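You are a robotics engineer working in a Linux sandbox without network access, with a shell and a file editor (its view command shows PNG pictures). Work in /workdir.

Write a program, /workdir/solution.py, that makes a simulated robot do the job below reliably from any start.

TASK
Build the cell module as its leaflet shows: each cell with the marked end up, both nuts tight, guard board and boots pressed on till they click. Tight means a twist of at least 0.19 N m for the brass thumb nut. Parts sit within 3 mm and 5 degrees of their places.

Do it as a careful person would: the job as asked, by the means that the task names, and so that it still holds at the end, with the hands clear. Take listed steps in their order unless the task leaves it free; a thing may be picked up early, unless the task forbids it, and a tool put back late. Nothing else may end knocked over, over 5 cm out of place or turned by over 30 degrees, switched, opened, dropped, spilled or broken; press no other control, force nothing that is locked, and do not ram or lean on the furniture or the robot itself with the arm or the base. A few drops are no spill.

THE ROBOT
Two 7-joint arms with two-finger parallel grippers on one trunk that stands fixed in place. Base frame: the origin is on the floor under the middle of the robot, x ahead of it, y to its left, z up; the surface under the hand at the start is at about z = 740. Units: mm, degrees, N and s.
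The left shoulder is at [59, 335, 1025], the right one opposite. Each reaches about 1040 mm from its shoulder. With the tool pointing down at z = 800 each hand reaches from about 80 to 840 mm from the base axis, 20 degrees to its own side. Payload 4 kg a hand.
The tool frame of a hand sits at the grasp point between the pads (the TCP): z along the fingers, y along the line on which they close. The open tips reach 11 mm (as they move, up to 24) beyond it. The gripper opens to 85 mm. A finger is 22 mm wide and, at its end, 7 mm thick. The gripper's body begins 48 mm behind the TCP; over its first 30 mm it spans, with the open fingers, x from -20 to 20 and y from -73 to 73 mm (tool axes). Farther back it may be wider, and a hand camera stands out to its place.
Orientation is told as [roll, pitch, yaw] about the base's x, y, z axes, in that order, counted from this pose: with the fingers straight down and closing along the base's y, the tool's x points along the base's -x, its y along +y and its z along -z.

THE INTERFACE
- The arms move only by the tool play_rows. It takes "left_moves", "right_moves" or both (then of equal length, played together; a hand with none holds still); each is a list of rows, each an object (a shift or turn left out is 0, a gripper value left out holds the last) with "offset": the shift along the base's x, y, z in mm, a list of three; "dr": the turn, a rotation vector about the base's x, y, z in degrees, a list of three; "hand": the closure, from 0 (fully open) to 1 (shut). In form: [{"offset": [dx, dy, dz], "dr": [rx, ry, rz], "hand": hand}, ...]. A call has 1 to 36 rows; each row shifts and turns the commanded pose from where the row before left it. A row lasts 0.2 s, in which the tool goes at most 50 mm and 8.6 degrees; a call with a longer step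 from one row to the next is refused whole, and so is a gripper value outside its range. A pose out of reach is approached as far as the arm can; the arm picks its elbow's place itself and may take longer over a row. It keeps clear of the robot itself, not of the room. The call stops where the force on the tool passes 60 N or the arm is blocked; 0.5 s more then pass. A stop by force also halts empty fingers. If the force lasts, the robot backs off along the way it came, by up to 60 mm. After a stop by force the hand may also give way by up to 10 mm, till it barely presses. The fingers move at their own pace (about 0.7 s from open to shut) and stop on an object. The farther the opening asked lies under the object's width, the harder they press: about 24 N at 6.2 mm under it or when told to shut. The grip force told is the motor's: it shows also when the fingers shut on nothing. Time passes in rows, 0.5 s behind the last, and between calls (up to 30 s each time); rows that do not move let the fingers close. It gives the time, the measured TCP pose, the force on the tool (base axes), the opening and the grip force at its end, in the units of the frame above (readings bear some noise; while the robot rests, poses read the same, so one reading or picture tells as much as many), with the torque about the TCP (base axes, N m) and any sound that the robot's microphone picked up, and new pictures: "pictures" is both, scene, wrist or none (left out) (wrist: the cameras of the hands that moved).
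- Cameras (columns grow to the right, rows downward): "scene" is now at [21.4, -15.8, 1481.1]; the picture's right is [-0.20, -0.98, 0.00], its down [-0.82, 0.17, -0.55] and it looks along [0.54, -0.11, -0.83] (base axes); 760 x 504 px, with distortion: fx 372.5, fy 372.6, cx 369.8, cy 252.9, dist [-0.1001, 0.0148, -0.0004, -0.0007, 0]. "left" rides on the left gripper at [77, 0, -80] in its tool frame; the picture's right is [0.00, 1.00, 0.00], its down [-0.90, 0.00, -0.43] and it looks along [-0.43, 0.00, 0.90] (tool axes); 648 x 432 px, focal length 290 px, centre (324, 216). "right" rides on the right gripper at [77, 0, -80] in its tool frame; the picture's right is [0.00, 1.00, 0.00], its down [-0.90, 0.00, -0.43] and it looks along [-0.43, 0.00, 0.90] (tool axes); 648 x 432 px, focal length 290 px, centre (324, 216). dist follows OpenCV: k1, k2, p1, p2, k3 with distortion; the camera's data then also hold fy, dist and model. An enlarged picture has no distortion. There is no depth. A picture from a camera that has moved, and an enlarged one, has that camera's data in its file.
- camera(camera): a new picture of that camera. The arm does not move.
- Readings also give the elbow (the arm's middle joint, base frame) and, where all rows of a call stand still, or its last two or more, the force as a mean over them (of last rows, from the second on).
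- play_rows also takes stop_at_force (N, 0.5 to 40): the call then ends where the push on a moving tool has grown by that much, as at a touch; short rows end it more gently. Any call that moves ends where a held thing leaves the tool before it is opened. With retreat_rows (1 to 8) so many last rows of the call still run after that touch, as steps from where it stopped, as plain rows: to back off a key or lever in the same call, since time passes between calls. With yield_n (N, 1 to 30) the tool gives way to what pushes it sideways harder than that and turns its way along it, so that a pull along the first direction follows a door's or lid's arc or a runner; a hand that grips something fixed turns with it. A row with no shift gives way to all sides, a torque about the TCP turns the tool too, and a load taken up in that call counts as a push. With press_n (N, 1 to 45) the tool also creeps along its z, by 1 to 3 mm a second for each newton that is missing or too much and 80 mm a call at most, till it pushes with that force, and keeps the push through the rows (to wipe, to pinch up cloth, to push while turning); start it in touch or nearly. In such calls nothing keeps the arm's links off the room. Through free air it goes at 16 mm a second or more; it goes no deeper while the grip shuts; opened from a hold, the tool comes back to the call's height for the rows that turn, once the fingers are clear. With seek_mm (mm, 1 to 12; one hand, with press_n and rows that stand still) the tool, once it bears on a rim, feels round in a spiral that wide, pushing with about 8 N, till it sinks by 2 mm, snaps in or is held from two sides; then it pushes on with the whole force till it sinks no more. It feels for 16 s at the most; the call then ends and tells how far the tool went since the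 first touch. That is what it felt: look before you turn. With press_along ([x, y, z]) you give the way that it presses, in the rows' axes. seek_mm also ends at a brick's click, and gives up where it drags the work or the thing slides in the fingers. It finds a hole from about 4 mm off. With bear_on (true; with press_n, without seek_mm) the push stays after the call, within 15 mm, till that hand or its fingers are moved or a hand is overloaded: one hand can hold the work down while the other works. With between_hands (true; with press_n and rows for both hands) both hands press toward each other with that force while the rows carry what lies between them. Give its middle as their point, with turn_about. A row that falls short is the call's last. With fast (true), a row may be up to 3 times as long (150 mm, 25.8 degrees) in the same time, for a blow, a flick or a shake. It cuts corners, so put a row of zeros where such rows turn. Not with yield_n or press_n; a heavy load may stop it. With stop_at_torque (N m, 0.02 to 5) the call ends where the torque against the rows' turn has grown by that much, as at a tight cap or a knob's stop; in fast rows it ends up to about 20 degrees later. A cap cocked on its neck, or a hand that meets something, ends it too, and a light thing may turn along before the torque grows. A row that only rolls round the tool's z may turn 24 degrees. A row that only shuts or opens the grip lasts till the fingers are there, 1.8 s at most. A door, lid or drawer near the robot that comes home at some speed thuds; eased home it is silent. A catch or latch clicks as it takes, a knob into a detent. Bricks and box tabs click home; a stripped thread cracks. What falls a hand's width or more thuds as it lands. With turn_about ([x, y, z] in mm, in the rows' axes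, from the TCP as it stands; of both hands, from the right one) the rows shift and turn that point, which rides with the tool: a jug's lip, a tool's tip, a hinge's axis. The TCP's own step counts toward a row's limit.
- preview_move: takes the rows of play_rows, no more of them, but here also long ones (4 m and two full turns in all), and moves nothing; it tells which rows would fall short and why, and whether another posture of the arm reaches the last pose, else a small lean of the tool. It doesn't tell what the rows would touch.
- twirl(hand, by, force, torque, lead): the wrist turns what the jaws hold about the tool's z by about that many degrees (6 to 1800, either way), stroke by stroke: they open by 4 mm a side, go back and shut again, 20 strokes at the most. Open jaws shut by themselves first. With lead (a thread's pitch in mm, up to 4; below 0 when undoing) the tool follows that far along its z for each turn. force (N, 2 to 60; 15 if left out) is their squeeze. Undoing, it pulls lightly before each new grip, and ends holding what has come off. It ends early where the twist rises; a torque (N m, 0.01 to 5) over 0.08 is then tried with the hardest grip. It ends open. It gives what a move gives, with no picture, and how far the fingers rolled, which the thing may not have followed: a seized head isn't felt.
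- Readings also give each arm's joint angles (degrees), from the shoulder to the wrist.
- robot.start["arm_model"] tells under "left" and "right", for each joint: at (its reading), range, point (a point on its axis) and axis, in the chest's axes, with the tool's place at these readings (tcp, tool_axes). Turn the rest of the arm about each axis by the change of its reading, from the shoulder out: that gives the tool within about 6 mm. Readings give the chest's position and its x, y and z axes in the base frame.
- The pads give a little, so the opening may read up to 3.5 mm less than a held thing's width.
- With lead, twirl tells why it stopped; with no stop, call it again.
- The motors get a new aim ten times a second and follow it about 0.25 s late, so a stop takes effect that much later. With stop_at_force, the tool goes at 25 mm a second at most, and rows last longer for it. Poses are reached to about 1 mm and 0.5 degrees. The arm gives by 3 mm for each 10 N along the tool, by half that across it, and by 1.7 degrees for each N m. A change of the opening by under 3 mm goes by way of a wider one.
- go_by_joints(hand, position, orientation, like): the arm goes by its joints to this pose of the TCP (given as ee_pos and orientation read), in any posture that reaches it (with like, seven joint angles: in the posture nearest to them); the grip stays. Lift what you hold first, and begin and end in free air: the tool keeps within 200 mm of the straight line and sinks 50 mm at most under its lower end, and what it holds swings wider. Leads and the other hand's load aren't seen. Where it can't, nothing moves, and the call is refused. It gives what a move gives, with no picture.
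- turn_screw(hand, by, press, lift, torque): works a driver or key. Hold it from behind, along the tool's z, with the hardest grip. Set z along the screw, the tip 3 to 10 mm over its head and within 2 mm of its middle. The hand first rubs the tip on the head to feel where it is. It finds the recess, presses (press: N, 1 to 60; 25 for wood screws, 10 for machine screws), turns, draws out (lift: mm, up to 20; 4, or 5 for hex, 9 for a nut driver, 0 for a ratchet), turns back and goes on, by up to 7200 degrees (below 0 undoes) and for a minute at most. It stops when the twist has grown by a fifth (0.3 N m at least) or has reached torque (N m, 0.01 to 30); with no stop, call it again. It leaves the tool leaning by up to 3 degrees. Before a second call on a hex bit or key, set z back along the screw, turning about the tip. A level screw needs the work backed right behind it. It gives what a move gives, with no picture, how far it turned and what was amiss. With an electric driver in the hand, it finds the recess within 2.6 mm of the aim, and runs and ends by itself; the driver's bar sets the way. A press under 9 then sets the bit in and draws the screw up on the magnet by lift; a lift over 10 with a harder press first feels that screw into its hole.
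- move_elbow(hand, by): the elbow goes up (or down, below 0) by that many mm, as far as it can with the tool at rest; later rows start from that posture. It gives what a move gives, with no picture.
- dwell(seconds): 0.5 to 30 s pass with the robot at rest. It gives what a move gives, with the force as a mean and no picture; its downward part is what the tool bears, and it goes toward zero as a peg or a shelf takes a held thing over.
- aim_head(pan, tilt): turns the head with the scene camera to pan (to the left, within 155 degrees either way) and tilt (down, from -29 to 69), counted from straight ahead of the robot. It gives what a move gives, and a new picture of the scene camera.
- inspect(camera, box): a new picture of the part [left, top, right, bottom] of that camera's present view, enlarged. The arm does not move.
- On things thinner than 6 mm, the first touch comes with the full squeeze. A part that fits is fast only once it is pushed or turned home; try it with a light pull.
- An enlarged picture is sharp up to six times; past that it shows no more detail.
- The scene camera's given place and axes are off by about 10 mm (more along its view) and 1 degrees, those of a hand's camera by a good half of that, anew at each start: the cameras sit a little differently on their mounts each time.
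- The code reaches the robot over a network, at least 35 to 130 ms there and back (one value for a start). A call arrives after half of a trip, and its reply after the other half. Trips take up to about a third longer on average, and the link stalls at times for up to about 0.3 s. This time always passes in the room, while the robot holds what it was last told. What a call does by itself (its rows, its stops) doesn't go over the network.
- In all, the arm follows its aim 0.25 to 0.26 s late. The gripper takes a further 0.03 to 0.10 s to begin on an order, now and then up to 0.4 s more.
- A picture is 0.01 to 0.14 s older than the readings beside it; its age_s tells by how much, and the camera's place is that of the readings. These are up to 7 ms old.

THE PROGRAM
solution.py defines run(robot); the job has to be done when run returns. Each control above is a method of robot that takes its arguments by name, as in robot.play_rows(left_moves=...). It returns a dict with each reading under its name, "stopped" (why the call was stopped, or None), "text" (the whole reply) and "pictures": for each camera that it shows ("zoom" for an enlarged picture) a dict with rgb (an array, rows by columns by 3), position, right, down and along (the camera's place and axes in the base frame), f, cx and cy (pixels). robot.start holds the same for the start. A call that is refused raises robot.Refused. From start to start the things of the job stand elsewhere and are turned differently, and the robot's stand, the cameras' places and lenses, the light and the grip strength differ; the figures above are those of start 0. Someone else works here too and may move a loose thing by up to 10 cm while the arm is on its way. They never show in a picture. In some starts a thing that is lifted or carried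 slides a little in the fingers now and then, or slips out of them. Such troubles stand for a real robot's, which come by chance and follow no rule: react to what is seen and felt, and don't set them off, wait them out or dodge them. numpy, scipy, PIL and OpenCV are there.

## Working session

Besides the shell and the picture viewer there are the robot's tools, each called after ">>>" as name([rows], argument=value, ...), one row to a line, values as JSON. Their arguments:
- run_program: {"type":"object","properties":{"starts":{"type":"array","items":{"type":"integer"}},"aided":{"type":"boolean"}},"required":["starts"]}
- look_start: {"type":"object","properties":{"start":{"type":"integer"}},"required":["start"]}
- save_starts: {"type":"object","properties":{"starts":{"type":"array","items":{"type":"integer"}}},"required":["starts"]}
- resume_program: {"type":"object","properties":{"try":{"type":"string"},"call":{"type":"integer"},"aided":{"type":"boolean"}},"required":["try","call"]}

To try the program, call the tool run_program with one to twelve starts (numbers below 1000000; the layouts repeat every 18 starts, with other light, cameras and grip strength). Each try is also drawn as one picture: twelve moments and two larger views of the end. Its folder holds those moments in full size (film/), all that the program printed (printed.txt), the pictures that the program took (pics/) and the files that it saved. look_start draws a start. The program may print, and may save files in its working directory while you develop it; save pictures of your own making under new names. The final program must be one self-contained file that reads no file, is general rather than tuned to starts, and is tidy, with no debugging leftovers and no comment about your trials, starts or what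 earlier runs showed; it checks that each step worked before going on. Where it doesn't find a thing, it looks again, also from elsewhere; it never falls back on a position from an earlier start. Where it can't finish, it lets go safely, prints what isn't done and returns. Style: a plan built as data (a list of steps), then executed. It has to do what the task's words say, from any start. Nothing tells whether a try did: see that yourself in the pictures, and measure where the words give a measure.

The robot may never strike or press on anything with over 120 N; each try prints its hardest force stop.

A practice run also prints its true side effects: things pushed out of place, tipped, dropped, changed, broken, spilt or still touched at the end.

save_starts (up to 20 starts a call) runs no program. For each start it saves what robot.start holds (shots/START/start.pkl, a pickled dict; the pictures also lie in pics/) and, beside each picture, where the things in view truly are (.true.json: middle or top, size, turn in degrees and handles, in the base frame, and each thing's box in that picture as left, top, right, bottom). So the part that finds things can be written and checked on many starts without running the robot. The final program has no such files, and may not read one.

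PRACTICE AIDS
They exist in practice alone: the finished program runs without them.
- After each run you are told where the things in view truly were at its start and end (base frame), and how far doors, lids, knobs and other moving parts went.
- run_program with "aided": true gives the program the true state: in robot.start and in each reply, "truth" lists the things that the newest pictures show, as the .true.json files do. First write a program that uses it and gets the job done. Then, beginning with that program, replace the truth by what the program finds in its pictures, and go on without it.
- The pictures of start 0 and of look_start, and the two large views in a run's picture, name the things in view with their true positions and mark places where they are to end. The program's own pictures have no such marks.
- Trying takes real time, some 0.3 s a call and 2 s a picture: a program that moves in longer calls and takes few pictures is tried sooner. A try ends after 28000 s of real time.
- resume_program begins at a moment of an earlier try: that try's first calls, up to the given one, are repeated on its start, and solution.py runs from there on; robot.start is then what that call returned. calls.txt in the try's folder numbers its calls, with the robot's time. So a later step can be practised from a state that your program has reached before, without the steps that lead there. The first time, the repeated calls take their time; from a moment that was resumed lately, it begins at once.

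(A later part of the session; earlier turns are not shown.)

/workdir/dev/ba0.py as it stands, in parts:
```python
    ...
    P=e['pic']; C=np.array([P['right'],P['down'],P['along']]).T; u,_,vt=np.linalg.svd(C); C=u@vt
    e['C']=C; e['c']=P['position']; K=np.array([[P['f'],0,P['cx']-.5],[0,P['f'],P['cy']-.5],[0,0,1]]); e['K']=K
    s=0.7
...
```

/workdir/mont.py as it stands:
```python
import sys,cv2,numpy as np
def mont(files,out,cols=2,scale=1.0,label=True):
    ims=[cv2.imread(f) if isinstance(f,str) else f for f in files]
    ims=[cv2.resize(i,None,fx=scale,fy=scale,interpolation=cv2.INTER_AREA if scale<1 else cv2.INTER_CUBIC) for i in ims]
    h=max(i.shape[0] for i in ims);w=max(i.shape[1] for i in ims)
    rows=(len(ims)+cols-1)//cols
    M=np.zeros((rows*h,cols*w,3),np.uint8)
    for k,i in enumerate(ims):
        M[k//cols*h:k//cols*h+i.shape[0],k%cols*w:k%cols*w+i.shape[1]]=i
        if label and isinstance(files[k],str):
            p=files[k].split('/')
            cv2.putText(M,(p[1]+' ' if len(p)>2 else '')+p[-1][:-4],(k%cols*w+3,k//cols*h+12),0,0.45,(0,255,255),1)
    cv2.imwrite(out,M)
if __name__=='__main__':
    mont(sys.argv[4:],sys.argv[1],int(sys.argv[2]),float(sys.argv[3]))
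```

>>> run_program(starts=[0,1,2,3,4,5,6,7,8,9,10,11], aided=true)

```text
start 0: the program ran to its end; ended at 31 s after 38 calls; force stops 0; side effects: none; picture: runs/005_start0/film.png
truly, at the start (base frame, mm): module base middle [408.0, -58.0, 798.0], turned -165.0 degrees; temperature sensor middle [546.0, 96.0, 769.0], turned 177.0 degrees; teal cell middle [415.0, 150.0, 775.0], turned 172.0 degrees; teal cell middle [616.0, 150.0, 781.0], turned 137.0 degrees; teal cell middle [510.0, 150.0, 781.0], turned -176.0 degrees; teal cell middle [669.0, 205.0, 781.0], turned -129.0 degrees; teal cell middle [563.0, 150.0, 781.0], turned -82.0 degrees; teal cell middle [616.0, 205.0, 781.0], turned -35.0 degrees; teal cell middle [563.0, 205.0, 781.0], turned 12.0 degrees; teal cell middle [669.0, 150.0, 781.0], turned 59.0 degrees; spacer sleeve middle [360.0, -305.0, 765.0], turned 24.0 degrees; spacer sleeve middle [686.0, -347.0, 765.0], turned -119.0 degrees; upper cell holder middle [737.0, 15.0, 760.0], turned -90.0 degrees; copper bus plate middle [635.0, 50.0, 757.0], turned -90.0 degrees; copper bus plate middle [635.0, -35.0, 757.0], turned -90.0 degrees; clamp cover middle [737.0, -200.0, 764.0], turned -90.0 degrees
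truly, at the end (base frame, mm): module base middle [408.0, -58.0, 798.0], turned -165.0 degrees; temperature sensor middle [546.0, 96.0, 769.0], turned 177.0 degrees; teal cell middle [415.0, 150.0, 775.0], turned 172.0 degrees; teal cell middle [616.0, 150.0, 781.0], turned 137.0 degrees; teal cell middle [510.0, 150.0, 781.0], turned -176.0 degrees; teal cell middle [669.0, 205.0, 781.0], turned -129.0 degrees; teal cell middle [563.0, 150.0, 781.0], turned -82.0 degrees; teal cell middle [616.0, 205.0, 781.0], turned -35.0 degrees; teal cell middle [563.0, 205.0, 781.0], turned 12.0 degrees; teal cell middle [669.0, 150.0, 781.0], turned 59.0 degrees; spacer sleeve middle [360.0, -305.0, 765.0], turned 24.0 degrees; spacer sleeve middle [686.0, -347.0, 765.0], turned -119.0 degrees; upper cell holder middle [737.0, 15.0, 760.0], turned -90.0 degrees; copper bus plate middle [635.0, 50.0, 757.0], turned -90.0 degrees; copper bus plate middle [635.0, -35.0, 757.0], turned -90.0 degrees; clamp cover middle [737.0, -200.0, 764.0], turned -90.0 degrees

start 1: the program ran to its end; ended at 34 s after 38 calls; force stops 0; side effects: none; picture: runs/005_start1/film.png
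truly, at the start (base frame, mm): module base middle [462.0, -115.0, 798.0], turned 91.0 degrees; temperature sensor middle [713.0, 142.0, 769.0], turned -164.0 degrees; teal cell middle [349.0, 226.0, 775.0], turned 126.0 degrees; teal cell middle [631.0, 123.0, 781.0], turned 83.0 degrees; teal cell middle [559.0, 190.0, 781.0], turned -177.0 degrees; teal cell middle [718.0, 244.0, 781.0], turned -130.0 degrees; teal cell middle [612.0, 190.0, 781.0], turned -83.0 degrees; teal cell middle [665.0, 244.0, 781.0], turned -36.0 degrees; teal cell middle [612.0, 245.0, 781.0], turned 11.0 degrees; teal cell middle [718.0, 189.0, 781.0], turned 58.0 degrees; spacer sleeve middle [599.0, -129.0, 771.0], turned -15.0 degrees; spacer sleeve middle [654.0, -228.0, 771.0], turned 176.0 degrees; upper cell holder middle [784.0, 53.0, 760.0], turned -91.0 degrees; copper bus plate middle [683.0, 89.0, 757.0], turned -91.0 degrees; copper bus plate middle [682.0, 4.0, 757.0], turned -91.0 degrees; clamp cover middle [748.0, -164.0, 764.0], turned 83.0 degrees
truly, at the end (base frame, mm): module base middle [462.0, -115.0, 798.0], turned 91.0 degrees; temperature sensor middle [713.0, 142.0, 769.0], turned -164.0 degrees; teal cell middle [349.0, 226.0, 775.0], turned 126.0 degrees; teal cell middle [631.0, 123.0, 781.0], turned 83.0 degrees; teal cell middle [559.0, 190.0, 781.0], turned -177.0 degrees; teal cell middle [718.0, 244.0, 781.0], turned -130.0 degrees; teal cell middle [612.0, 190.0, 781.0], turned -83.0 degrees; teal cell middle [665.0, 244.0, 781.0], turned -36.0 degrees; teal cell middle [612.0, 245.0, 781.0], turned 11.0 degrees; teal cell middle [718.0, 189.0, 781.0], turned 58.0 degrees; spacer sleeve middle [599.0, -129.0, 771.0], turned -15.0 degrees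; spacer sleeve middle [654.0, -228.0, 771.0], turned 176.0 degrees; upper cell holder middle [784.0, 53.0, 760.0], turned -91.0 degrees; copper bus plate middle [683.0, 89.0, 757.0], turned -91.0 degrees; copper bus plate middle [682.0, 4.0, 757.0], turned -91.0 degrees; clamp cover middle [748.0, -164.0, 764.0], turned 83.0 degrees

start 2: the program ran to its end; ended at 32 s after 38 calls; force stops 0; side effects: none; picture: runs/005_start2/film.png
truly, at the start (base frame, mm): module base middle [393.0, 67.0, 798.0], turned -103.0 degrees; temperature sensor middle [503.0, 7.0, 769.0], turned 52.0 degrees; teal cell middle [445.0, 255.0, 775.0], turned 65.0 degrees; teal cell middle [616.0, 200.0, 781.0], turned 137.0 degrees; teal cell middle [510.0, 200.0, 781.0], turned -176.0 degrees; teal cell middle [669.0, 255.0, 781.0], turned -129.0 degrees; teal cell middle [589.0, -49.0, 781.0], turned -94.0 degrees; teal cell middle [616.0, 255.0, 781.0], turned -35.0 degrees; teal cell middle [563.0, 255.0, 781.0], turned 12.0 degrees; teal cell middle [669.0, 200.0, 781.0], turned 59.0 degrees; spacer sleeve middle [496.0, -37.0, 771.0], turned 33.0 degrees; spacer sleeve middle [571.0, 5.0, 771.0], turned -90.0 degrees; upper cell holder middle [737.0, 65.0, 760.0], turned -90.0 degrees; copper bus plate middle [635.0, 100.0, 757.0], turned -90.0 degrees; copper bus plate middle [635.0, 15.0, 757.0], turned -90.0 degrees; clamp cover middle [736.0, -164.0, 764.0], turned -111.0 degrees
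truly, at the end (base frame, mm): module base middle [393.0, 67.0, 798.0], turned -103.0 degrees; temperature sensor middle [503.0, 7.0, 769.0], turned 52.0 degrees; teal cell middle [445.0, 255.0, 775.0], turned 65.0 degrees; teal cell middle [616.0, 200.0, 781.0], turned 137.0 degrees; teal cell middle [510.0, 200.0, 781.0], turned -176.0 degrees; teal cell middle [669.0, 255.0, 781.0], turned -129.0 degrees; teal cell middle [589.0, -49.0, 781.0], turned -94.0 degrees; teal cell middle [616.0, 255.0, 781.0], turned -35.0 degrees; teal cell middle [563.0, 255.0, 781.0], turned 12.0 degrees; teal cell middle [669.0, 200.0, 781.0], turned 59.0 degrees; spacer sleeve middle [496.0, -37.0, 771.0], turned 33.0 degrees; spacer sleeve middle [571.0, 5.0, 771.0], turned -90.0 degrees; upper cell holder middle [737.0, 65.0, 760.0], turned -90.0 degrees; copper bus plate middle [635.0, 100.0, 757.0], turned -90.0 degrees; copper bus plate middle [635.0, 15.0, 757.0], turned -90.0 degrees; clamp cover middle [736.0, -164.0, 764.0], turned -111.0 degrees

start 3: the program ran to its end; ended at 30 s after 38 calls; force stops 0; side effects: none; picture: runs/005_start3/film.png
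truly, at the start (base frame, mm): module base middle [419.0, -110.0, 798.0], turned -45.0 degrees; temperature sensor middle [563.0, 4.0, 769.0], turned -13.0 degrees; teal cell middle [425.0, 91.0, 750.0], turned -90.0 degrees; teal cell middle [616.0, 40.0, 781.0], turned 137.0 degrees; teal cell middle [510.0, 40.0, 781.0], turned -176.0 degrees; teal cell middle [669.0, 96.0, 781.0], turned -129.0 degrees; teal cell middle [563.0, 40.0, 781.0], turned -82.0 degrees; teal cell middle [616.0, 95.0, 781.0], turned -35.0 degrees; teal cell middle [563.0, 95.0, 781.0], turned 12.0 degrees; teal cell middle [669.0, 41.0, 781.0], turned 59.0 degrees; spacer sleeve middle [435.0, -380.0, 747.0], turned -77.0 degrees; spacer sleeve middle [668.0, -361.0, 771.0], turned 22.0 degrees; upper cell holder middle [738.0, -94.0, 760.0], turned -90.0 degrees; copper bus plate middle [636.0, -60.0, 757.0], turned -90.0 degrees; copper bus plate middle [637.0, -145.0, 757.0], turned -90.0 degrees; clamp cover middle [757.0, -344.0, 764.0], turned -95.0 degrees
truly, at the end (base frame, mm): module base middle [419.0, -110.0, 798.0], turned -45.0 degrees; temperature sensor middle [563.0, 4.0, 769.0], turned -13.0 degrees; teal cell middle [425.0, 91.0, 750.0], turned -90.0 degrees; teal cell middle [616.0, 40.0, 781.0], turned 137.0 degrees; teal cell middle [510.0, 40.0, 781.0], turned -176.0 degrees; teal cell middle [669.0, 96.0, 781.0], turned -129.0 degrees; teal cell middle [563.0, 40.0, 781.0], turned -82.0 degrees; teal cell middle [616.0, 95.0, 781.0], turned -35.0 degrees; teal cell middle [563.0, 95.0, 781.0], turned 12.0 degrees; teal cell middle [669.0, 41.0, 781.0], turned 59.0 degrees; spacer sleeve middle [435.0, -380.0, 747.0], turned -77.0 degrees; spacer sleeve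 middle [668.0, -361.0, 771.0], turned 22.0 degrees; upper cell holder middle [738.0, -94.0, 760.0], turned -90.0 degrees; copper bus plate middle [636.0, -60.0, 757.0], turned -90.0 degrees; copper bus plate middle [637.0, -145.0, 757.0], turned -90.0 degrees; clamp cover middle [757.0, -344.0, 764.0], turned -95.0 degrees

start 4: the program ran to its end; ended at 31 s after 38 calls; force stops 0; side effects: none; picture: runs/005_start4/film.png
truly, at the start (base frame, mm): module base middle [464.0, -118.0, 798.0], turned -21.0 degrees; temperature sensor middle [486.0, 26.0, 746.0], turned 100.0 degrees; teal cell middle [545.0, 140.0, 781.0], turned -169.0 degrees; teal cell middle [632.0, 7.0, 781.0], turned -118.0 degrees; teal cell middle [560.0, 50.0, 781.0], turned -176.0 degrees; teal cell middle [719.0, 105.0, 781.0], turned -129.0 degrees; teal cell middle [588.0, 4.0, 781.0], turned -72.0 degrees; teal cell middle [666.0, 105.0, 781.0], turned -35.0 degrees; teal cell middle [613.0, 105.0, 781.0], turned 12.0 degrees; teal cell middle [719.0, 50.0, 781.0], turned 59.0 degrees; spacer sleeve middle [657.0, -425.0, 771.0], turned -120.0 degrees; spacer sleeve middle [475.0, -304.0, 765.0], turned -64.0 degrees; upper cell holder middle [796.0, -93.0, 760.0], turned 86.0 degrees; copper bus plate middle [685.0, -50.0, 757.0], turned -90.0 degrees; copper bus plate middle [685.0, -135.0, 757.0], turned -90.0 degrees; clamp cover middle [787.0, -300.0, 764.0], turned -90.0 degrees
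truly, at the end (base frame, mm): module base middle [464.0, -118.0, 798.0], turned -21.0 degrees; temperature sensor middle [486.0, 26.0, 746.0], turned 100.0 degrees; teal cell middle [545.0, 140.0, 781.0], turned -169.0 degrees; teal cell middle [632.0, 7.0, 781.0], turned -118.0 degrees; teal cell middle [560.0, 50.0, 781.0], turned -176.0 degrees; teal cell middle [719.0, 105.0, 781.0], turned -129.0 degrees; teal cell middle [588.0, 4.0, 781.0], turned -72.0 degrees; teal cell middle [666.0, 105.0, 781.0], turned -35.0 degrees; teal cell middle [613.0, 105.0, 781.0], turned 12.0 degrees; teal cell middle [719.0, 50.0, 781.0], turned 59.0 degrees; spacer sleeve middle [657.0, -425.0, 771.0], turned -120.0 degrees; spacer sleeve middle [475.0, -304.0, 765.0], turned -64.0 degrees; upper cell holder middle [796.0, -93.0, 760.0], turned 86.0 degrees; copper bus plate middle [685.0, -50.0, 757.0], turned -90.0 degrees; copper bus plate middle [685.0, -135.0, 757.0], turned -90.0 degrees; clamp cover middle [787.0, -300.0, 764.0], turned -90.0 degrees

start 5: the program ran to its end; ended at 33 s after 38 calls; force stops 0; side effects: none; picture: runs/005_start5/film.png
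truly, at the start (base frame, mm): module base middle [514.0, -15.0, 799.0], turned -173.0 degrees; temperature sensor middle [765.0, 241.0, 769.0], turned -60.0 degrees; teal cell middle [562.0, 239.0, 781.0], turned 164.0 degrees; teal cell middle [702.0, 99.0, 781.0], turned -89.0 degrees; teal cell middle [560.0, 150.0, 781.0], turned -176.0 degrees; teal cell middle [719.0, 205.0, 781.0], turned -129.0 degrees; teal cell middle [595.0, 109.0, 781.0], turned 35.0 degrees; teal cell middle [666.0, 205.0, 781.0], turned -35.0 degrees; teal cell middle [613.0, 205.0, 781.0], turned 12.0 degrees; teal cell middle [719.0, 150.0, 781.0], turned 59.0 degrees; spacer sleeve middle [427.0, -159.0, 765.0], turned 3.0 degrees; spacer sleeve middle [869.0, -166.0, 747.0], turned -97.0 degrees; upper cell holder middle [787.0, 15.0, 760.0], turned -90.0 degrees; copper bus plate middle [685.0, 50.0, 757.0], turned -90.0 degrees; copper bus plate middle [685.0, -35.0, 757.0], turned -90.0 degrees; clamp cover middle [787.0, -200.0, 764.0], turned -90.0 degrees
truly, at the end (base frame, mm): module base middle [514.0, -15.0, 799.0], turned -173.0 degrees; temperature sensor middle [765.0, 241.0, 769.0], turned -60.0 degrees; teal cell middle [562.0, 239.0, 781.0], turned 164.0 degrees; teal cell middle [702.0, 99.0, 781.0], turned -89.0 degrees; teal cell middle [560.0, 150.0, 781.0], turned -176.0 degrees; teal cell middle [719.0, 205.0, 781.0], turned -129.0 degrees; teal cell middle [595.0, 109.0, 781.0], turned 35.0 degrees; teal cell middle [666.0, 205.0, 781.0], turned -35.0 degrees; teal cell middle [613.0, 205.0, 781.0], turned 12.0 degrees; teal cell middle [719.0, 150.0, 781.0], turned 59.0 degrees; spacer sleeve middle [427.0, -159.0, 765.0], turned 3.0 degrees;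 spacer sleeve middle [869.0, -166.0, 747.0], turned -97.0 degrees; upper cell holder middle [787.0, 15.0, 760.0], turned -90.0 degrees; copper bus plate middle [685.0, 50.0, 757.0], turned -90.0 degrees; copper bus plate middle [685.0, -35.0, 757.0], turned -90.0 degrees; clamp cover middle [787.0, -200.0, 764.0], turned -90.0 degrees

start 6: the program ran to its end; ended at 33 s after 38 calls; force stops 0; side effects: none; picture: runs/005_start6/film.png
truly, at the start (base frame, mm): module base middle [508.0, -58.0, 801.0], turned 76.0 degrees; temperature sensor middle [834.0, 201.0, 763.0], turned -95.0 degrees; teal cell middle [384.0, 97.0, 775.0], turned -73.0 degrees; teal cell middle [616.0, 100.0, 781.0], turned 137.0 degrees; teal cell middle [510.0, 100.0, 781.0], turned -176.0 degrees; teal cell middle [669.0, 155.0, 781.0], turned -129.0 degrees; teal cell middle [563.0, 100.0, 781.0], turned -82.0 degrees; teal cell middle [616.0, 155.0, 781.0], turned -35.0 degrees; teal cell middle [563.0, 155.0, 781.0], turned 12.0 degrees; teal cell middle [669.0, 100.0, 781.0], turned 59.0 degrees; spacer sleeve middle [625.0, -391.0, 765.0], turned 32.0 degrees; spacer sleeve middle [423.0, -256.0, 765.0], turned -1.0 degrees; upper cell holder middle [737.0, -35.0, 760.0], turned -90.0 degrees; copper bus plate middle [635.0, 0.0, 757.0], turned -90.0 degrees; copper bus plate middle [635.0, -85.0, 757.0], turned -90.0 degrees; clamp cover middle [739.0, -235.0, 764.0], turned 76.0 degrees
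truly, at the end (base frame, mm): module base middle [508.0, -58.0, 801.0], turned 76.0 degrees; temperature sensor middle [834.0, 201.0, 763.0], turned -95.0 degrees; teal cell middle [384.0, 97.0, 775.0], turned -73.0 degrees; teal cell middle [616.0, 100.0, 781.0], turned 137.0 degrees; teal cell middle [510.0, 100.0, 781.0], turned -176.0 degrees; teal cell middle [669.0, 155.0, 781.0], turned -129.0 degrees; teal cell middle [563.0, 100.0, 781.0], turned -82.0 degrees; teal cell middle [616.0, 155.0, 781.0], turned -35.0 degrees; teal cell middle [563.0, 155.0, 781.0], turned 12.0 degrees; teal cell middle [669.0, 100.0, 781.0], turned 59.0 degrees; spacer sleeve middle [625.0, -391.0, 765.0], turned 32.0 degrees; spacer sleeve middle [423.0, -256.0, 765.0], turned -1.0 degrees; upper cell holder middle [737.0, -35.0, 760.0], turned -90.0 degrees; copper bus plate middle [635.0, 0.0, 757.0], turned -90.0 degrees; copper bus plate middle [635.0, -85.0, 757.0], turned -90.0 degrees; clamp cover middle [739.0, -235.0, 764.0], turned 76.0 degrees

start 7: the program ran to its end; ended at 30 s after 38 calls; force stops 0; side effects: none; picture: runs/005_start7/film.png
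truly, at the start (base frame, mm): module base middle [438.0, -6.0, 798.0], turned 105.0 degrees; temperature sensor middle [567.0, -81.0, 769.0], turned -3.0 degrees; teal cell middle [441.0, 194.0, 775.0], turned -31.0 degrees; teal cell middle [616.0, 150.0, 781.0], turned 137.0 degrees; teal cell middle [510.0, 150.0, 781.0], turned -176.0 degrees; teal cell middle [669.0, 205.0, 781.0], turned -129.0 degrees; teal cell middle [569.0, 31.0, 781.0], turned -158.0 degrees; teal cell middle [616.0, 205.0, 781.0], turned -35.0 degrees; teal cell middle [563.0, 205.0, 781.0], turned 12.0 degrees; teal cell middle [669.0, 150.0, 781.0], turned 59.0 degrees; spacer sleeve middle [712.0, -320.0, 771.0], turned 164.0 degrees; spacer sleeve middle [675.0, -217.0, 771.0], turned 147.0 degrees; upper cell holder middle [737.0, 15.0, 760.0], turned -90.0 degrees; copper bus plate middle [635.0, 50.0, 757.0], turned -90.0 degrees; copper bus plate middle [635.0, -35.0, 757.0], turned -90.0 degrees; clamp cover middle [472.0, -252.0, 761.0], turned 18.0 degrees
truly, at the end (base frame, mm): module base middle [438.0, -6.0, 798.0], turned 105.0 degrees; temperature sensor middle [567.0, -81.0, 769.0], turned -3.0 degrees; teal cell middle [441.0, 194.0, 775.0], turned -31.0 degrees; teal cell middle [616.0, 150.0, 781.0], turned 137.0 degrees; teal cell middle [510.0, 150.0, 781.0], turned -176.0 degrees; teal cell middle [669.0, 205.0, 781.0], turned -129.0 degrees; teal cell middle [569.0, 31.0, 781.0], turned -158.0 degrees; teal cell middle [616.0, 205.0, 781.0], turned -35.0 degrees; teal cell middle [563.0, 205.0, 781.0], turned 12.0 degrees; teal cell middle [669.0, 150.0, 781.0], turned 59.0 degrees; spacer sleeve middle [712.0, -320.0, 771.0], turned 164.0 degrees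; spacer sleeve middle [675.0, -217.0, 771.0], turned 147.0 degrees; upper cell holder middle [737.0, 15.0, 760.0], turned -90.0 degrees; copper bus plate middle [635.0, 50.0, 757.0], turned -90.0 degrees; copper bus plate middle [635.0, -35.0, 757.0], turned -90.0 degrees; clamp cover middle [472.0, -252.0, 761.0], turned 18.0 degrees

start 8: the program ran to its end; ended at 31 s after 38 calls; force stops 0; side effects: none; picture: runs/005_start8/film.png
truly, at the start (base frame, mm): module base middle [472.0, -75.0, 798.0], turned 1.0 degrees; temperature sensor middle [491.0, 50.0, 763.0], turned 147.0 degrees; teal cell middle [445.0, 194.0, 775.0], turned 72.0 degrees; teal cell middle [690.0, 156.0, 781.0], turned 86.0 degrees; teal cell middle [560.0, 200.0, 781.0], turned -176.0 degrees; teal cell middle [719.0, 255.0, 781.0], turned -129.0 degrees; teal cell middle [616.0, 153.0, 781.0], turned -135.0 degrees; teal cell middle [666.0, 255.0, 781.0], turned -35.0 degrees; teal cell middle [613.0, 255.0, 781.0], turned 12.0 degrees; teal cell middle [719.0, 200.0, 781.0], turned 59.0 degrees; spacer sleeve middle [836.0, -126.0, 771.0], turned 96.0 degrees; spacer sleeve middle [668.0, -265.0, 771.0], turned 120.0 degrees; upper cell holder middle [787.0, 65.0, 760.0], turned -90.0 degrees; copper bus plate middle [685.0, 100.0, 757.0], turned -90.0 degrees; copper bus plate middle [685.0, 15.0, 757.0], turned -90.0 degrees; clamp cover middle [787.0, -150.0, 764.0], turned -90.0 degrees
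truly, at the end (base frame, mm): module base middle [472.0, -75.0, 798.0], turned 1.0 degrees; temperature sensor middle [491.0, 50.0, 763.0], turned 147.0 degrees; teal cell middle [445.0, 194.0, 775.0], turned 72.0 degrees; teal cell middle [690.0, 156.0, 781.0], turned 86.0 degrees; teal cell middle [560.0, 200.0, 781.0], turned -176.0 degrees; teal cell middle [719.0, 255.0, 781.0], turned -129.0 degrees; teal cell middle [616.0, 153.0, 781.0], turned -135.0 degrees; teal cell middle [666.0, 255.0, 781.0], turned -35.0 degrees; teal cell middle [613.0, 255.0, 781.0], turned 12.0 degrees; teal cell middle [719.0, 200.0, 781.0], turned 59.0 degrees; spacer sleeve middle [836.0, -126.0, 771.0], turned 96.0 degrees; spacer sleeve middle [668.0, -265.0, 771.0], turned 120.0 degrees; upper cell holder middle [787.0, 65.0, 760.0], turned -90.0 degrees; copper bus plate middle [685.0, 100.0, 757.0], turned -90.0 degrees; copper bus plate middle [685.0, 15.0, 757.0], turned -90.0 degrees; clamp cover middle [787.0, -150.0, 764.0], turned -90.0 degrees

start 9: the program ran to its end; ended at 35 s after 38 calls; force stops 0; side effects: none; picture: runs/005_start9/film.png
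truly, at the start (base frame, mm): module base middle [487.0, 34.0, 798.0], turned -175.0 degrees; temperature sensor middle [462.0, 119.0, 763.0], turned 71.0 degrees; teal cell middle [566.0, 202.0, 781.0], turned 90.0 degrees; teal cell middle [668.0, 104.0, 781.0], turned -90.0 degrees; teal cell middle [566.0, 147.0, 781.0], turned -176.0 degrees; teal cell middle [725.0, 203.0, 781.0], turned -129.0 degrees; teal cell middle [619.0, 147.0, 781.0], turned -82.0 degrees; teal cell middle [672.0, 202.0, 781.0], turned -35.0 degrees; teal cell middle [619.0, 202.0, 781.0], turned 12.0 degrees; teal cell middle [725.0, 148.0, 781.0], turned 59.0 degrees; spacer sleeve middle [392.0, -252.0, 765.0], turned 81.0 degrees; spacer sleeve middle [562.0, -186.0, 771.0], turned 124.0 degrees; upper cell holder middle [786.0, -10.0, 760.0], turned -87.0 degrees; copper bus plate middle [692.0, 47.0, 757.0], turned -90.0 degrees; copper bus plate middle [692.0, -38.0, 757.0], turned -90.0 degrees; clamp cover middle [794.0, -202.0, 764.0], turned -90.0 degrees
truly, at the end (base frame, mm): module base middle [487.0, 34.0, 798.0], turned -175.0 degrees; temperature sensor middle [462.0, 119.0, 763.0], turned 71.0 degrees; teal cell middle [566.0, 202.0, 781.0], turned 90.0 degrees; teal cell middle [668.0, 104.0, 781.0], turned -90.0 degrees; teal cell middle [566.0, 147.0, 781.0], turned -176.0 degrees; teal cell middle [725.0, 203.0, 781.0], turned -129.0 degrees; teal cell middle [619.0, 147.0, 781.0], turned -82.0 degrees; teal cell middle [672.0, 202.0, 781.0], turned -35.0 degrees; teal cell middle [619.0, 202.0, 781.0], turned 12.0 degrees; teal cell middle [725.0, 148.0, 781.0], turned 59.0 degrees; spacer sleeve middle [392.0, -252.0, 765.0], turned 81.0 degrees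; spacer sleeve middle [562.0, -186.0, 771.0], turned 124.0 degrees; upper cell holder middle [786.0, -10.0, 760.0], turned -87.0 degrees; copper bus plate middle [692.0, 47.0, 757.0], turned -90.0 degrees; copper bus plate middle [692.0, -38.0, 757.0], turned -90.0 degrees; clamp cover middle [794.0, -202.0, 764.0], turned -90.0 degrees

start 10: the program ran to its end; ended at 34 s after 38 calls; force stops 0; side effects: none; picture: runs/005_start10/film.png
truly, at the start (base frame, mm): module base middle [418.0, -89.0, 798.0], turned 155.0 degrees; temperature sensor middle [656.0, 102.0, 769.0], turned 64.0 degrees; teal cell middle [289.0, 165.0, 775.0], turned 71.0 degrees; teal cell middle [608.0, 111.0, 781.0], turned 176.0 degrees; teal cell middle [513.0, 146.0, 781.0], turned -176.0 degrees; teal cell middle [672.0, 201.0, 781.0], turned -129.0 degrees; teal cell middle [530.0, 103.0, 781.0], turned 29.0 degrees; teal cell middle [619.0, 201.0, 781.0], turned -35.0 degrees; teal cell middle [566.0, 201.0, 781.0], turned 12.0 degrees; teal cell middle [672.0, 146.0, 781.0], turned 59.0 degrees; spacer sleeve middle [651.0, -348.0, 767.0], turned -10.0 degrees; spacer sleeve middle [755.0, -321.0, 771.0], turned -115.0 degrees; upper cell holder middle [747.0, 25.0, 760.0], turned 93.0 degrees; copper bus plate middle [638.0, 46.0, 757.0], turned -90.0 degrees; copper bus plate middle [638.0, -39.0, 757.0], turned -90.0 degrees; clamp cover middle [766.0, -194.0, 764.0], turned 98.0 degrees
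truly, at the end (base frame, mm): module base middle [418.0, -89.0, 798.0], turned 155.0 degrees; temperature sensor middle [656.0, 102.0, 769.0], turned 64.0 degrees; teal cell middle [289.0, 165.0, 775.0], turned 71.0 degrees; teal cell middle [608.0, 111.0, 781.0], turned 176.0 degrees; teal cell middle [513.0, 146.0, 781.0], turned -176.0 degrees; teal cell middle [672.0, 201.0, 781.0], turned -129.0 degrees; teal cell middle [530.0, 103.0, 781.0], turned 29.0 degrees; teal cell middle [619.0, 201.0, 781.0], turned -35.0 degrees; teal cell middle [566.0, 201.0, 781.0], turned 12.0 degrees; teal cell middle [672.0, 146.0, 781.0], turned 59.0 degrees; spacer sleeve middle [651.0, -348.0, 767.0], turned -10.0 degrees; spacer sleeve middle [755.0, -321.0, 771.0], turned -115.0 degrees; upper cell holder middle [747.0, 25.0, 760.0], turned 93.0 degrees; copper bus plate middle [638.0, 46.0, 757.0], turned -90.0 degrees; copper bus plate middle [638.0, -39.0, 757.0], turned -90.0 degrees; clamp cover middle [766.0, -194.0, 764.0], turned 98.0 degrees

start 11: the program ran to its end; ended at 33 s after 38 calls; force stops 0; side effects: none; picture: runs/005_start11/film.png
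truly, at the start (base frame, mm): module base middle [575.0, 10.0, 801.0], turned -90.0 degrees; temperature sensor middle [568.0, 258.0, 760.0], turned 96.0 degrees; teal cell middle [390.0, 140.0, 775.0], turned 23.0 degrees; teal cell middle [666.0, 200.0, 781.0], turned 137.0 degrees; teal cell middle [560.0, 200.0, 781.0], turned -176.0 degrees; teal cell middle [719.0, 255.0, 781.0], turned -129.0 degrees; teal cell middle [604.0, 160.0, 781.0], turned -11.0 degrees; teal cell middle [666.0, 255.0, 781.0], turned -35.0 degrees; teal cell middle [613.0, 255.0, 781.0], turned 12.0 degrees; teal cell middle [719.0, 200.0, 781.0], turned 59.0 degrees; spacer sleeve middle [749.0, -56.0, 771.0], turned -15.0 degrees; spacer sleeve middle [473.0, -51.0, 747.0], turned 100.0 degrees; upper cell holder middle [787.0, 65.0, 760.0], turned -90.0 degrees; copper bus plate middle [685.0, 100.0, 757.0], turned -90.0 degrees; copper bus plate middle [685.0, 15.0, 757.0], turned -90.0 degrees; clamp cover middle [806.0, -210.0, 764.0], turned -80.0 degrees
truly, at the end (base frame, mm): module base middle [575.0, 10.0, 801.0], turned -90.0 degrees; temperature sensor middle [568.0, 258.0, 760.0], turned 96.0 degrees; teal cell middle [390.0, 140.0, 775.0], turned 23.0 degrees; teal cell middle [666.0, 200.0, 781.0], turned 137.0 degrees; teal cell middle [560.0, 200.0, 781.0], turned -176.0 degrees; teal cell middle [719.0, 255.0, 781.0], turned -129.0 degrees; teal cell middle [604.0, 160.0, 781.0], turned -11.0 degrees; teal cell middle [666.0, 255.0, 781.0], turned -35.0 degrees; teal cell middle [613.0, 255.0, 781.0], turned 12.0 degrees; teal cell middle [719.0, 200.0, 781.0], turned 59.0 degrees; spacer sleeve middle [749.0, -56.0, 771.0], turned -15.0 degrees; spacer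 sleeve middle [473.0, -51.0, 747.0], turned 100.0 degrees; upper cell holder middle [787.0, 65.0, 760.0], turned -90.0 degrees; copper bus plate middle [685.0, 100.0, 757.0], turned -90.0 degrees; copper bus plate middle [685.0, 15.0, 757.0], turned -90.0 degrees; clamp cover middle [806.0, -210.0, 764.0], turned -80.0 degrees
```

```bash
cd /workdir; ls runs
```

```text
002_start0
003_start0
004_start7
005_start0
005_start1
005_start10
005_start11
005_start2
005_start3
005_start4
005_start5
005_start6
005_start7
005_start8
005_start9
```

>>> run_program(starts=[12,13,14,15,16,17], aided=true)

```text
start 12: the program ran to its end; ended at 32 s after 38 calls; force stops 0; side effects: none; picture: runs/006_start12/film.png
truly, at the start (base frame, mm): module base middle [465.0, -83.0, 798.0], turned 35.0 degrees; temperature sensor middle [765.0, -102.0, 769.0], turned 31.0 degrees; teal cell middle [475.0, 192.0, 751.0], turned 90.0 degrees; teal cell middle [637.0, 107.0, 781.0], turned 163.0 degrees; teal cell middle [560.0, 150.0, 781.0], turned -176.0 degrees; teal cell middle [719.0, 205.0, 781.0], turned -129.0 degrees; teal cell middle [590.0, 103.0, 781.0], turned 95.0 degrees; teal cell middle [666.0, 205.0, 781.0], turned -35.0 degrees; teal cell middle [613.0, 205.0, 781.0], turned 12.0 degrees; teal cell middle [719.0, 150.0, 781.0], turned 59.0 degrees; spacer sleeve middle [463.0, 90.0, 765.0], turned 121.0 degrees; spacer sleeve middle [440.0, -282.0, 765.0], turned -129.0 degrees; upper cell holder middle [787.0, 15.0, 760.0], turned -90.0 degrees; copper bus plate middle [685.0, 50.0, 757.0], turned -90.0 degrees; copper bus plate middle [685.0, -35.0, 757.0], turned -90.0 degrees; clamp cover middle [783.0, -230.0, 764.0], turned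 -103.0 degrees
truly, at the end (base frame, mm): module base middle [465.0, -83.0, 798.0], turned 35.0 degrees; temperature sensor middle [765.0, -102.0, 769.0], turned 31.0 degrees; teal cell middle [475.0, 192.0, 751.0], turned 90.0 degrees; teal cell middle [637.0, 107.0, 781.0], turned 163.0 degrees; teal cell middle [560.0, 150.0, 781.0], turned -176.0 degrees; teal cell middle [719.0, 205.0, 781.0], turned -129.0 degrees; teal cell middle [590.0, 103.0, 781.0], turned 95.0 degrees; teal cell middle [666.0, 205.0, 781.0], turned -35.0 degrees; teal cell middle [613.0, 205.0, 781.0], turned 12.0 degrees; teal cell middle [719.0, 150.0, 781.0], turned 59.0 degrees; spacer sleeve middle [463.0, 90.0, 765.0], turned 121.0 degrees; spacer sleeve middle [440.0, -282.0, 765.0], turned -129.0 degrees; upper cell holder middle [787.0, 15.0, 760.0], turned -90.0 degrees; copper bus plate middle [685.0, 50.0, 757.0], turned -90.0 degrees; copper bus plate middle [685.0, -35.0, 757.0], turned -90.0 degrees; clamp cover middle [783.0, -230.0, 764.0], turned -103.0 degrees

start 13: the program ran to its end; ended at 31 s after 38 calls; force stops 0; side effects: none; picture: runs/006_start13/film.png
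truly, at the start (base frame, mm): module base middle [442.0, -21.0, 799.0], turned -156.0 degrees; temperature sensor middle [805.0, 74.0, 763.0], turned -173.0 degrees; teal cell middle [281.0, 145.0, 775.0], turned -82.0 degrees; teal cell middle [599.0, -68.0, 781.0], turned 24.0 degrees; teal cell middle [510.0, 200.0, 781.0], turned -176.0 degrees; teal cell middle [669.0, 255.0, 781.0], turned -129.0 degrees; teal cell middle [563.0, 200.0, 781.0], turned -82.0 degrees; teal cell middle [616.0, 255.0, 781.0], turned -35.0 degrees; teal cell middle [563.0, 255.0, 781.0], turned 12.0 degrees; teal cell middle [669.0, 200.0, 781.0], turned 59.0 degrees; spacer sleeve middle [679.0, -293.0, 765.0], turned -137.0 degrees; spacer sleeve middle [466.0, -251.0, 771.0], turned 126.0 degrees; upper cell holder middle [737.0, 65.0, 760.0], turned -90.0 degrees; copper bus plate middle [635.0, 100.0, 757.0], turned -90.0 degrees; copper bus plate middle [635.0, 15.0, 757.0], turned -90.0 degrees; clamp cover middle [737.0, -150.0, 764.0], turned -90.0 degrees
truly, at the end (base frame, mm): module base middle [442.0, -21.0, 799.0], turned -156.0 degrees; temperature sensor middle [805.0, 74.0, 763.0], turned -173.0 degrees; teal cell middle [281.0, 145.0, 775.0], turned -82.0 degrees; teal cell middle [599.0, -68.0, 781.0], turned 24.0 degrees; teal cell middle [510.0, 200.0, 781.0], turned -176.0 degrees; teal cell middle [669.0, 255.0, 781.0], turned -129.0 degrees; teal cell middle [563.0, 200.0, 781.0], turned -82.0 degrees; teal cell middle [616.0, 255.0, 781.0], turned -35.0 degrees; teal cell middle [563.0, 255.0, 781.0], turned 12.0 degrees; teal cell middle [669.0, 200.0, 781.0], turned 59.0 degrees; spacer sleeve middle [679.0, -293.0, 765.0], turned -137.0 degrees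; spacer sleeve middle [466.0, -251.0, 771.0], turned 126.0 degrees; upper cell holder middle [737.0, 65.0, 760.0], turned -90.0 degrees; copper bus plate middle [635.0, 100.0, 757.0], turned -90.0 degrees; copper bus plate middle [635.0, 15.0, 757.0], turned -90.0 degrees; clamp cover middle [737.0, -150.0, 764.0], turned -90.0 degrees

start 14: the program ran to its end; ended at 31 s after 38 calls; force stops 0; side effects: none; picture: runs/006_start14/film.png
truly, at the start (base frame, mm): module base middle [420.0, 53.0, 798.0], turned -37.0 degrees; temperature sensor middle [513.0, 312.0, 769.0], turned 46.0 degrees; teal cell middle [413.0, 339.0, 751.0], turned -93.0 degrees; teal cell middle [616.0, 250.0, 781.0], turned 137.0 degrees; teal cell middle [510.0, 250.0, 781.0], turned -176.0 degrees; teal cell middle [669.0, 305.0, 781.0], turned -129.0 degrees; teal cell middle [563.0, 250.0, 781.0], turned -82.0 degrees; teal cell middle [616.0, 305.0, 781.0], turned -35.0 degrees; teal cell middle [563.0, 305.0, 781.0], turned 12.0 degrees; teal cell middle [669.0, 250.0, 781.0], turned 59.0 degrees; spacer sleeve middle [808.0, -110.0, 765.0], turned 59.0 degrees; spacer sleeve middle [678.0, -58.0, 771.0], turned 74.0 degrees; upper cell holder middle [737.0, 115.0, 760.0], turned -90.0 degrees; copper bus plate middle [635.0, 150.0, 757.0], turned -90.0 degrees; copper bus plate middle [635.0, 65.0, 757.0], turned -90.0 degrees; clamp cover middle [737.0, -100.0, 764.0], turned -90.0 degrees
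truly, at the end (base frame, mm): module base middle [420.0, 53.0, 798.0], turned -37.0 degrees; temperature sensor middle [513.0, 312.0, 769.0], turned 46.0 degrees; teal cell middle [413.0, 339.0, 751.0], turned -93.0 degrees; teal cell middle [616.0, 250.0, 781.0], turned 137.0 degrees; teal cell middle [510.0, 250.0, 781.0], turned -176.0 degrees; teal cell middle [669.0, 305.0, 781.0], turned -129.0 degrees; teal cell middle [563.0, 250.0, 781.0], turned -82.0 degrees; teal cell middle [616.0, 305.0, 781.0], turned -35.0 degrees; teal cell middle [563.0, 305.0, 781.0], turned 12.0 degrees; teal cell middle [669.0, 250.0, 781.0], turned 59.0 degrees; spacer sleeve middle [808.0, -110.0, 765.0], turned 59.0 degrees; spacer sleeve middle [678.0, -58.0, 771.0], turned 74.0 degrees; upper cell holder middle [737.0, 115.0, 760.0], turned -90.0 degrees; copper bus plate middle [635.0, 150.0, 757.0], turned -90.0 degrees; copper bus plate middle [635.0, 65.0, 757.0], turned -90.0 degrees; clamp cover middle [737.0, -100.0, 764.0], turned -90.0 degrees

start 15: the program ran to its end; ended at 35 s after 38 calls; force stops 0; side effects: none; picture: runs/006_start15/film.png
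truly, at the start (base frame, mm): module base middle [575.0, 10.0, 801.0], turned -90.0 degrees; temperature sensor middle [829.0, 202.0, 769.0], turned -163.0 degrees; teal cell middle [363.0, 204.0, 775.0], turned 114.0 degrees; teal cell middle [666.0, 200.0, 781.0], turned 137.0 degrees; teal cell middle [560.0, 200.0, 781.0], turned -176.0 degrees; teal cell middle [719.0, 255.0, 781.0], turned -129.0 degrees; teal cell middle [592.0, 156.0, 781.0], turned -3.0 degrees; teal cell middle [666.0, 255.0, 781.0], turned -35.0 degrees; teal cell middle [613.0, 255.0, 781.0], turned 12.0 degrees; teal cell middle [719.0, 200.0, 781.0], turned 59.0 degrees; spacer sleeve middle [596.0, -222.0, 771.0], turned 21.0 degrees; spacer sleeve middle [493.0, -204.0, 765.0], turned 36.0 degrees; upper cell holder middle [787.0, 65.0, 760.0], turned -90.0 degrees; copper bus plate middle [685.0, 100.0, 757.0], turned -90.0 degrees; copper bus plate middle [685.0, 15.0, 757.0], turned -90.0 degrees; clamp cover middle [787.0, -150.0, 764.0], turned -90.0 degrees
truly, at the end (base frame, mm): module base middle [575.0, 10.0, 801.0], turned -90.0 degrees; temperature sensor middle [829.0, 202.0, 769.0], turned -163.0 degrees; teal cell middle [363.0, 204.0, 775.0], turned 114.0 degrees; teal cell middle [666.0, 200.0, 781.0], turned 137.0 degrees; teal cell middle [560.0, 200.0, 781.0], turned -176.0 degrees; teal cell middle [719.0, 255.0, 781.0], turned -129.0 degrees; teal cell middle [592.0, 156.0, 781.0], turned -3.0 degrees; teal cell middle [666.0, 255.0, 781.0], turned -35.0 degrees; teal cell middle [613.0, 255.0, 781.0], turned 12.0 degrees; teal cell middle [719.0, 200.0, 781.0], turned 59.0 degrees; spacer sleeve middle [596.0, -222.0, 771.0], turned 21.0 degrees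; spacer sleeve middle [493.0, -204.0, 765.0], turned 36.0 degrees; upper cell holder middle [787.0, 65.0, 760.0], turned -90.0 degrees; copper bus plate middle [685.0, 100.0, 757.0], turned -90.0 degrees; copper bus plate middle [685.0, 15.0, 757.0], turned -90.0 degrees; clamp cover middle [787.0, -150.0, 764.0], turned -90.0 degrees

start 16: the program ran to its end; ended at 33 s after 38 calls; force stops 0; side effects: none; picture: runs/006_start16/film.png
truly, at the start (base frame, mm): module base middle [447.0, 0.0, 799.0], turned -36.0 degrees; temperature sensor middle [786.0, -130.0, 769.0], turned -73.0 degrees; teal cell middle [313.0, 140.0, 775.0], turned -143.0 degrees; teal cell middle [616.0, 150.0, 781.0], turned 137.0 degrees; teal cell middle [510.0, 150.0, 781.0], turned -176.0 degrees; teal cell middle [669.0, 205.0, 781.0], turned -129.0 degrees; teal cell middle [563.0, 150.0, 781.0], turned -82.0 degrees; teal cell middle [616.0, 205.0, 781.0], turned -35.0 degrees; teal cell middle [563.0, 205.0, 781.0], turned 12.0 degrees; teal cell middle [669.0, 150.0, 781.0], turned 59.0 degrees; spacer sleeve middle [730.0, -315.0, 771.0], turned 44.0 degrees; spacer sleeve middle [637.0, -343.0, 765.0], turned 3.0 degrees; upper cell holder middle [737.0, 15.0, 760.0], turned -90.0 degrees; copper bus plate middle [635.0, 50.0, 757.0], turned -90.0 degrees; copper bus plate middle [635.0, -35.0, 757.0], turned -90.0 degrees; clamp cover middle [737.0, -200.0, 764.0], turned -90.0 degrees
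truly, at the end (base frame, mm): module base middle [447.0, 0.0, 799.0], turned -36.0 degrees; temperature sensor middle [786.0, -130.0, 769.0], turned -73.0 degrees; teal cell middle [313.0, 140.0, 775.0], turned -143.0 degrees; teal cell middle [616.0, 150.0, 781.0], turned 137.0 degrees; teal cell middle [510.0, 150.0, 781.0], turned -176.0 degrees; teal cell middle [669.0, 205.0, 781.0], turned -129.0 degrees; teal cell middle [563.0, 150.0, 781.0], turned -82.0 degrees; teal cell middle [616.0, 205.0, 781.0], turned -35.0 degrees; teal cell middle [563.0, 205.0, 781.0], turned 12.0 degrees; teal cell middle [669.0, 150.0, 781.0], turned 59.0 degrees; spacer sleeve middle [730.0, -315.0, 771.0], turned 44.0 degrees; spacer sleeve middle [637.0, -343.0, 765.0], turned 3.0 degrees; upper cell holder middle [737.0, 15.0, 760.0], turned -90.0 degrees; copper bus plate middle [635.0, 50.0, 757.0], turned -90.0 degrees; copper bus plate middle [635.0, -35.0, 757.0], turned -90.0 degrees; clamp cover middle [737.0, -200.0, 764.0], turned -90.0 degrees

start 17: the program ran to its end; ended at 36 s after 38 calls; force stops 0; side effects: none; picture: runs/006_start17/film.png
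truly, at the start (base frame, mm): module base middle [505.0, -41.0, 798.0], turned -73.0 degrees; temperature sensor middle [725.0, 109.0, 769.0], turned -64.0 degrees; teal cell middle [561.0, 231.0, 781.0], turned -30.0 degrees; teal cell middle [683.0, 54.0, 781.0], turned 87.0 degrees; teal cell middle [610.0, 150.0, 781.0], turned -176.0 degrees; teal cell middle [769.0, 205.0, 781.0], turned -129.0 degrees; teal cell middle [667.0, 11.0, 781.0], turned 86.0 degrees; teal cell middle [716.0, 205.0, 781.0], turned -35.0 degrees; teal cell middle [663.0, 205.0, 781.0], turned 12.0 degrees; teal cell middle [769.0, 150.0, 781.0], turned 59.0 degrees; spacer sleeve middle [491.0, -320.0, 765.0], turned -79.0 degrees; spacer sleeve middle [665.0, -237.0, 771.0], turned -139.0 degrees; upper cell holder middle [837.0, 15.0, 760.0], turned -90.0 degrees; copper bus plate middle [735.0, 50.0, 757.0], turned -90.0 degrees; copper bus plate middle [735.0, -35.0, 757.0], turned -90.0 degrees; clamp cover middle [837.0, -200.0, 764.0], turned -90.0 degrees
truly, at the end (base frame, mm): module base middle [505.0, -41.0, 798.0], turned -73.0 degrees; temperature sensor middle [725.0, 109.0, 769.0], turned -64.0 degrees; teal cell middle [561.0, 231.0, 781.0], turned -30.0 degrees; teal cell middle [683.0, 54.0, 781.0], turned 87.0 degrees; teal cell middle [610.0, 150.0, 781.0], turned -176.0 degrees; teal cell middle [769.0, 205.0, 781.0], turned -129.0 degrees; teal cell middle [667.0, 11.0, 781.0], turned 86.0 degrees; teal cell middle [716.0, 205.0, 781.0], turned -35.0 degrees; teal cell middle [663.0, 205.0, 781.0], turned 12.0 degrees; teal cell middle [769.0, 150.0, 781.0], turned 59.0 degrees; spacer sleeve middle [491.0, -320.0, 765.0], turned -79.0 degrees; spacer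 sleeve middle [665.0, -237.0, 771.0], turned -139.0 degrees; upper cell holder middle [837.0, 15.0, 760.0], turned -90.0 degrees; copper bus plate middle [735.0, 50.0, 757.0], turned -90.0 degrees; copper bus plate middle [735.0, -35.0, 757.0], turned -90.0 degrees; clamp cover middle [837.0, -200.0, 764.0], turned -90.0 degrees
```

```bash
cd /workdir
cat > dev/odd.py <<'E'
import pickle,numpy as np,cv2,glob,sys
sys.path.insert(0,'.')
from mont import mont
def load(s): return [e for e in pickle.load(open(glob.glob(f'runs/00[56]_start{s}/log.pkl')[0],'rb')) if 'dist' not in e['pic']]
ims=[]
for s,X in [(7,(675,-165,760)),(13,(640,-135,760)),(16,(645,-125,760)),(17,(745,-130,760)),(11,(568,258,760)),(13,(650,-295,760)),(5,(869,-166,760)),(13,(530,-290,750))]:
    c=[]
    for e in load(s):
        P=e['pic'];d=np.array(X)-P['position'];z=d@P['along'];u=P['cx']+P['f']*(d@P['right'])/z;v=P['cy']+P['f']*(d@P['down'])/z
        h,w=P['rgb'].shape[:2]
        if 20<u<w-20 and 20<v<h-20:
            k=220/(110*P['f']/z); im=cv2.warpAffine(P['rgb'][:,:,::-1].copy(),np.array([[k,0,110-k*u],[0,k,110-k*v]]),(220,220),flags=cv2.INTER_CUBIC); cv2.putText(im,f'{s} {e["h"]}',(2,12),0,.45,(0,255,255)); c.append(im)
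    ims+=(c[::-1]+[np.zeros((220,220,3),np.uint8)]*4)[:4]
mont(ims,'pics/m1.png',8)
E
python3 dev/odd.py
```

```text
(no output)
```

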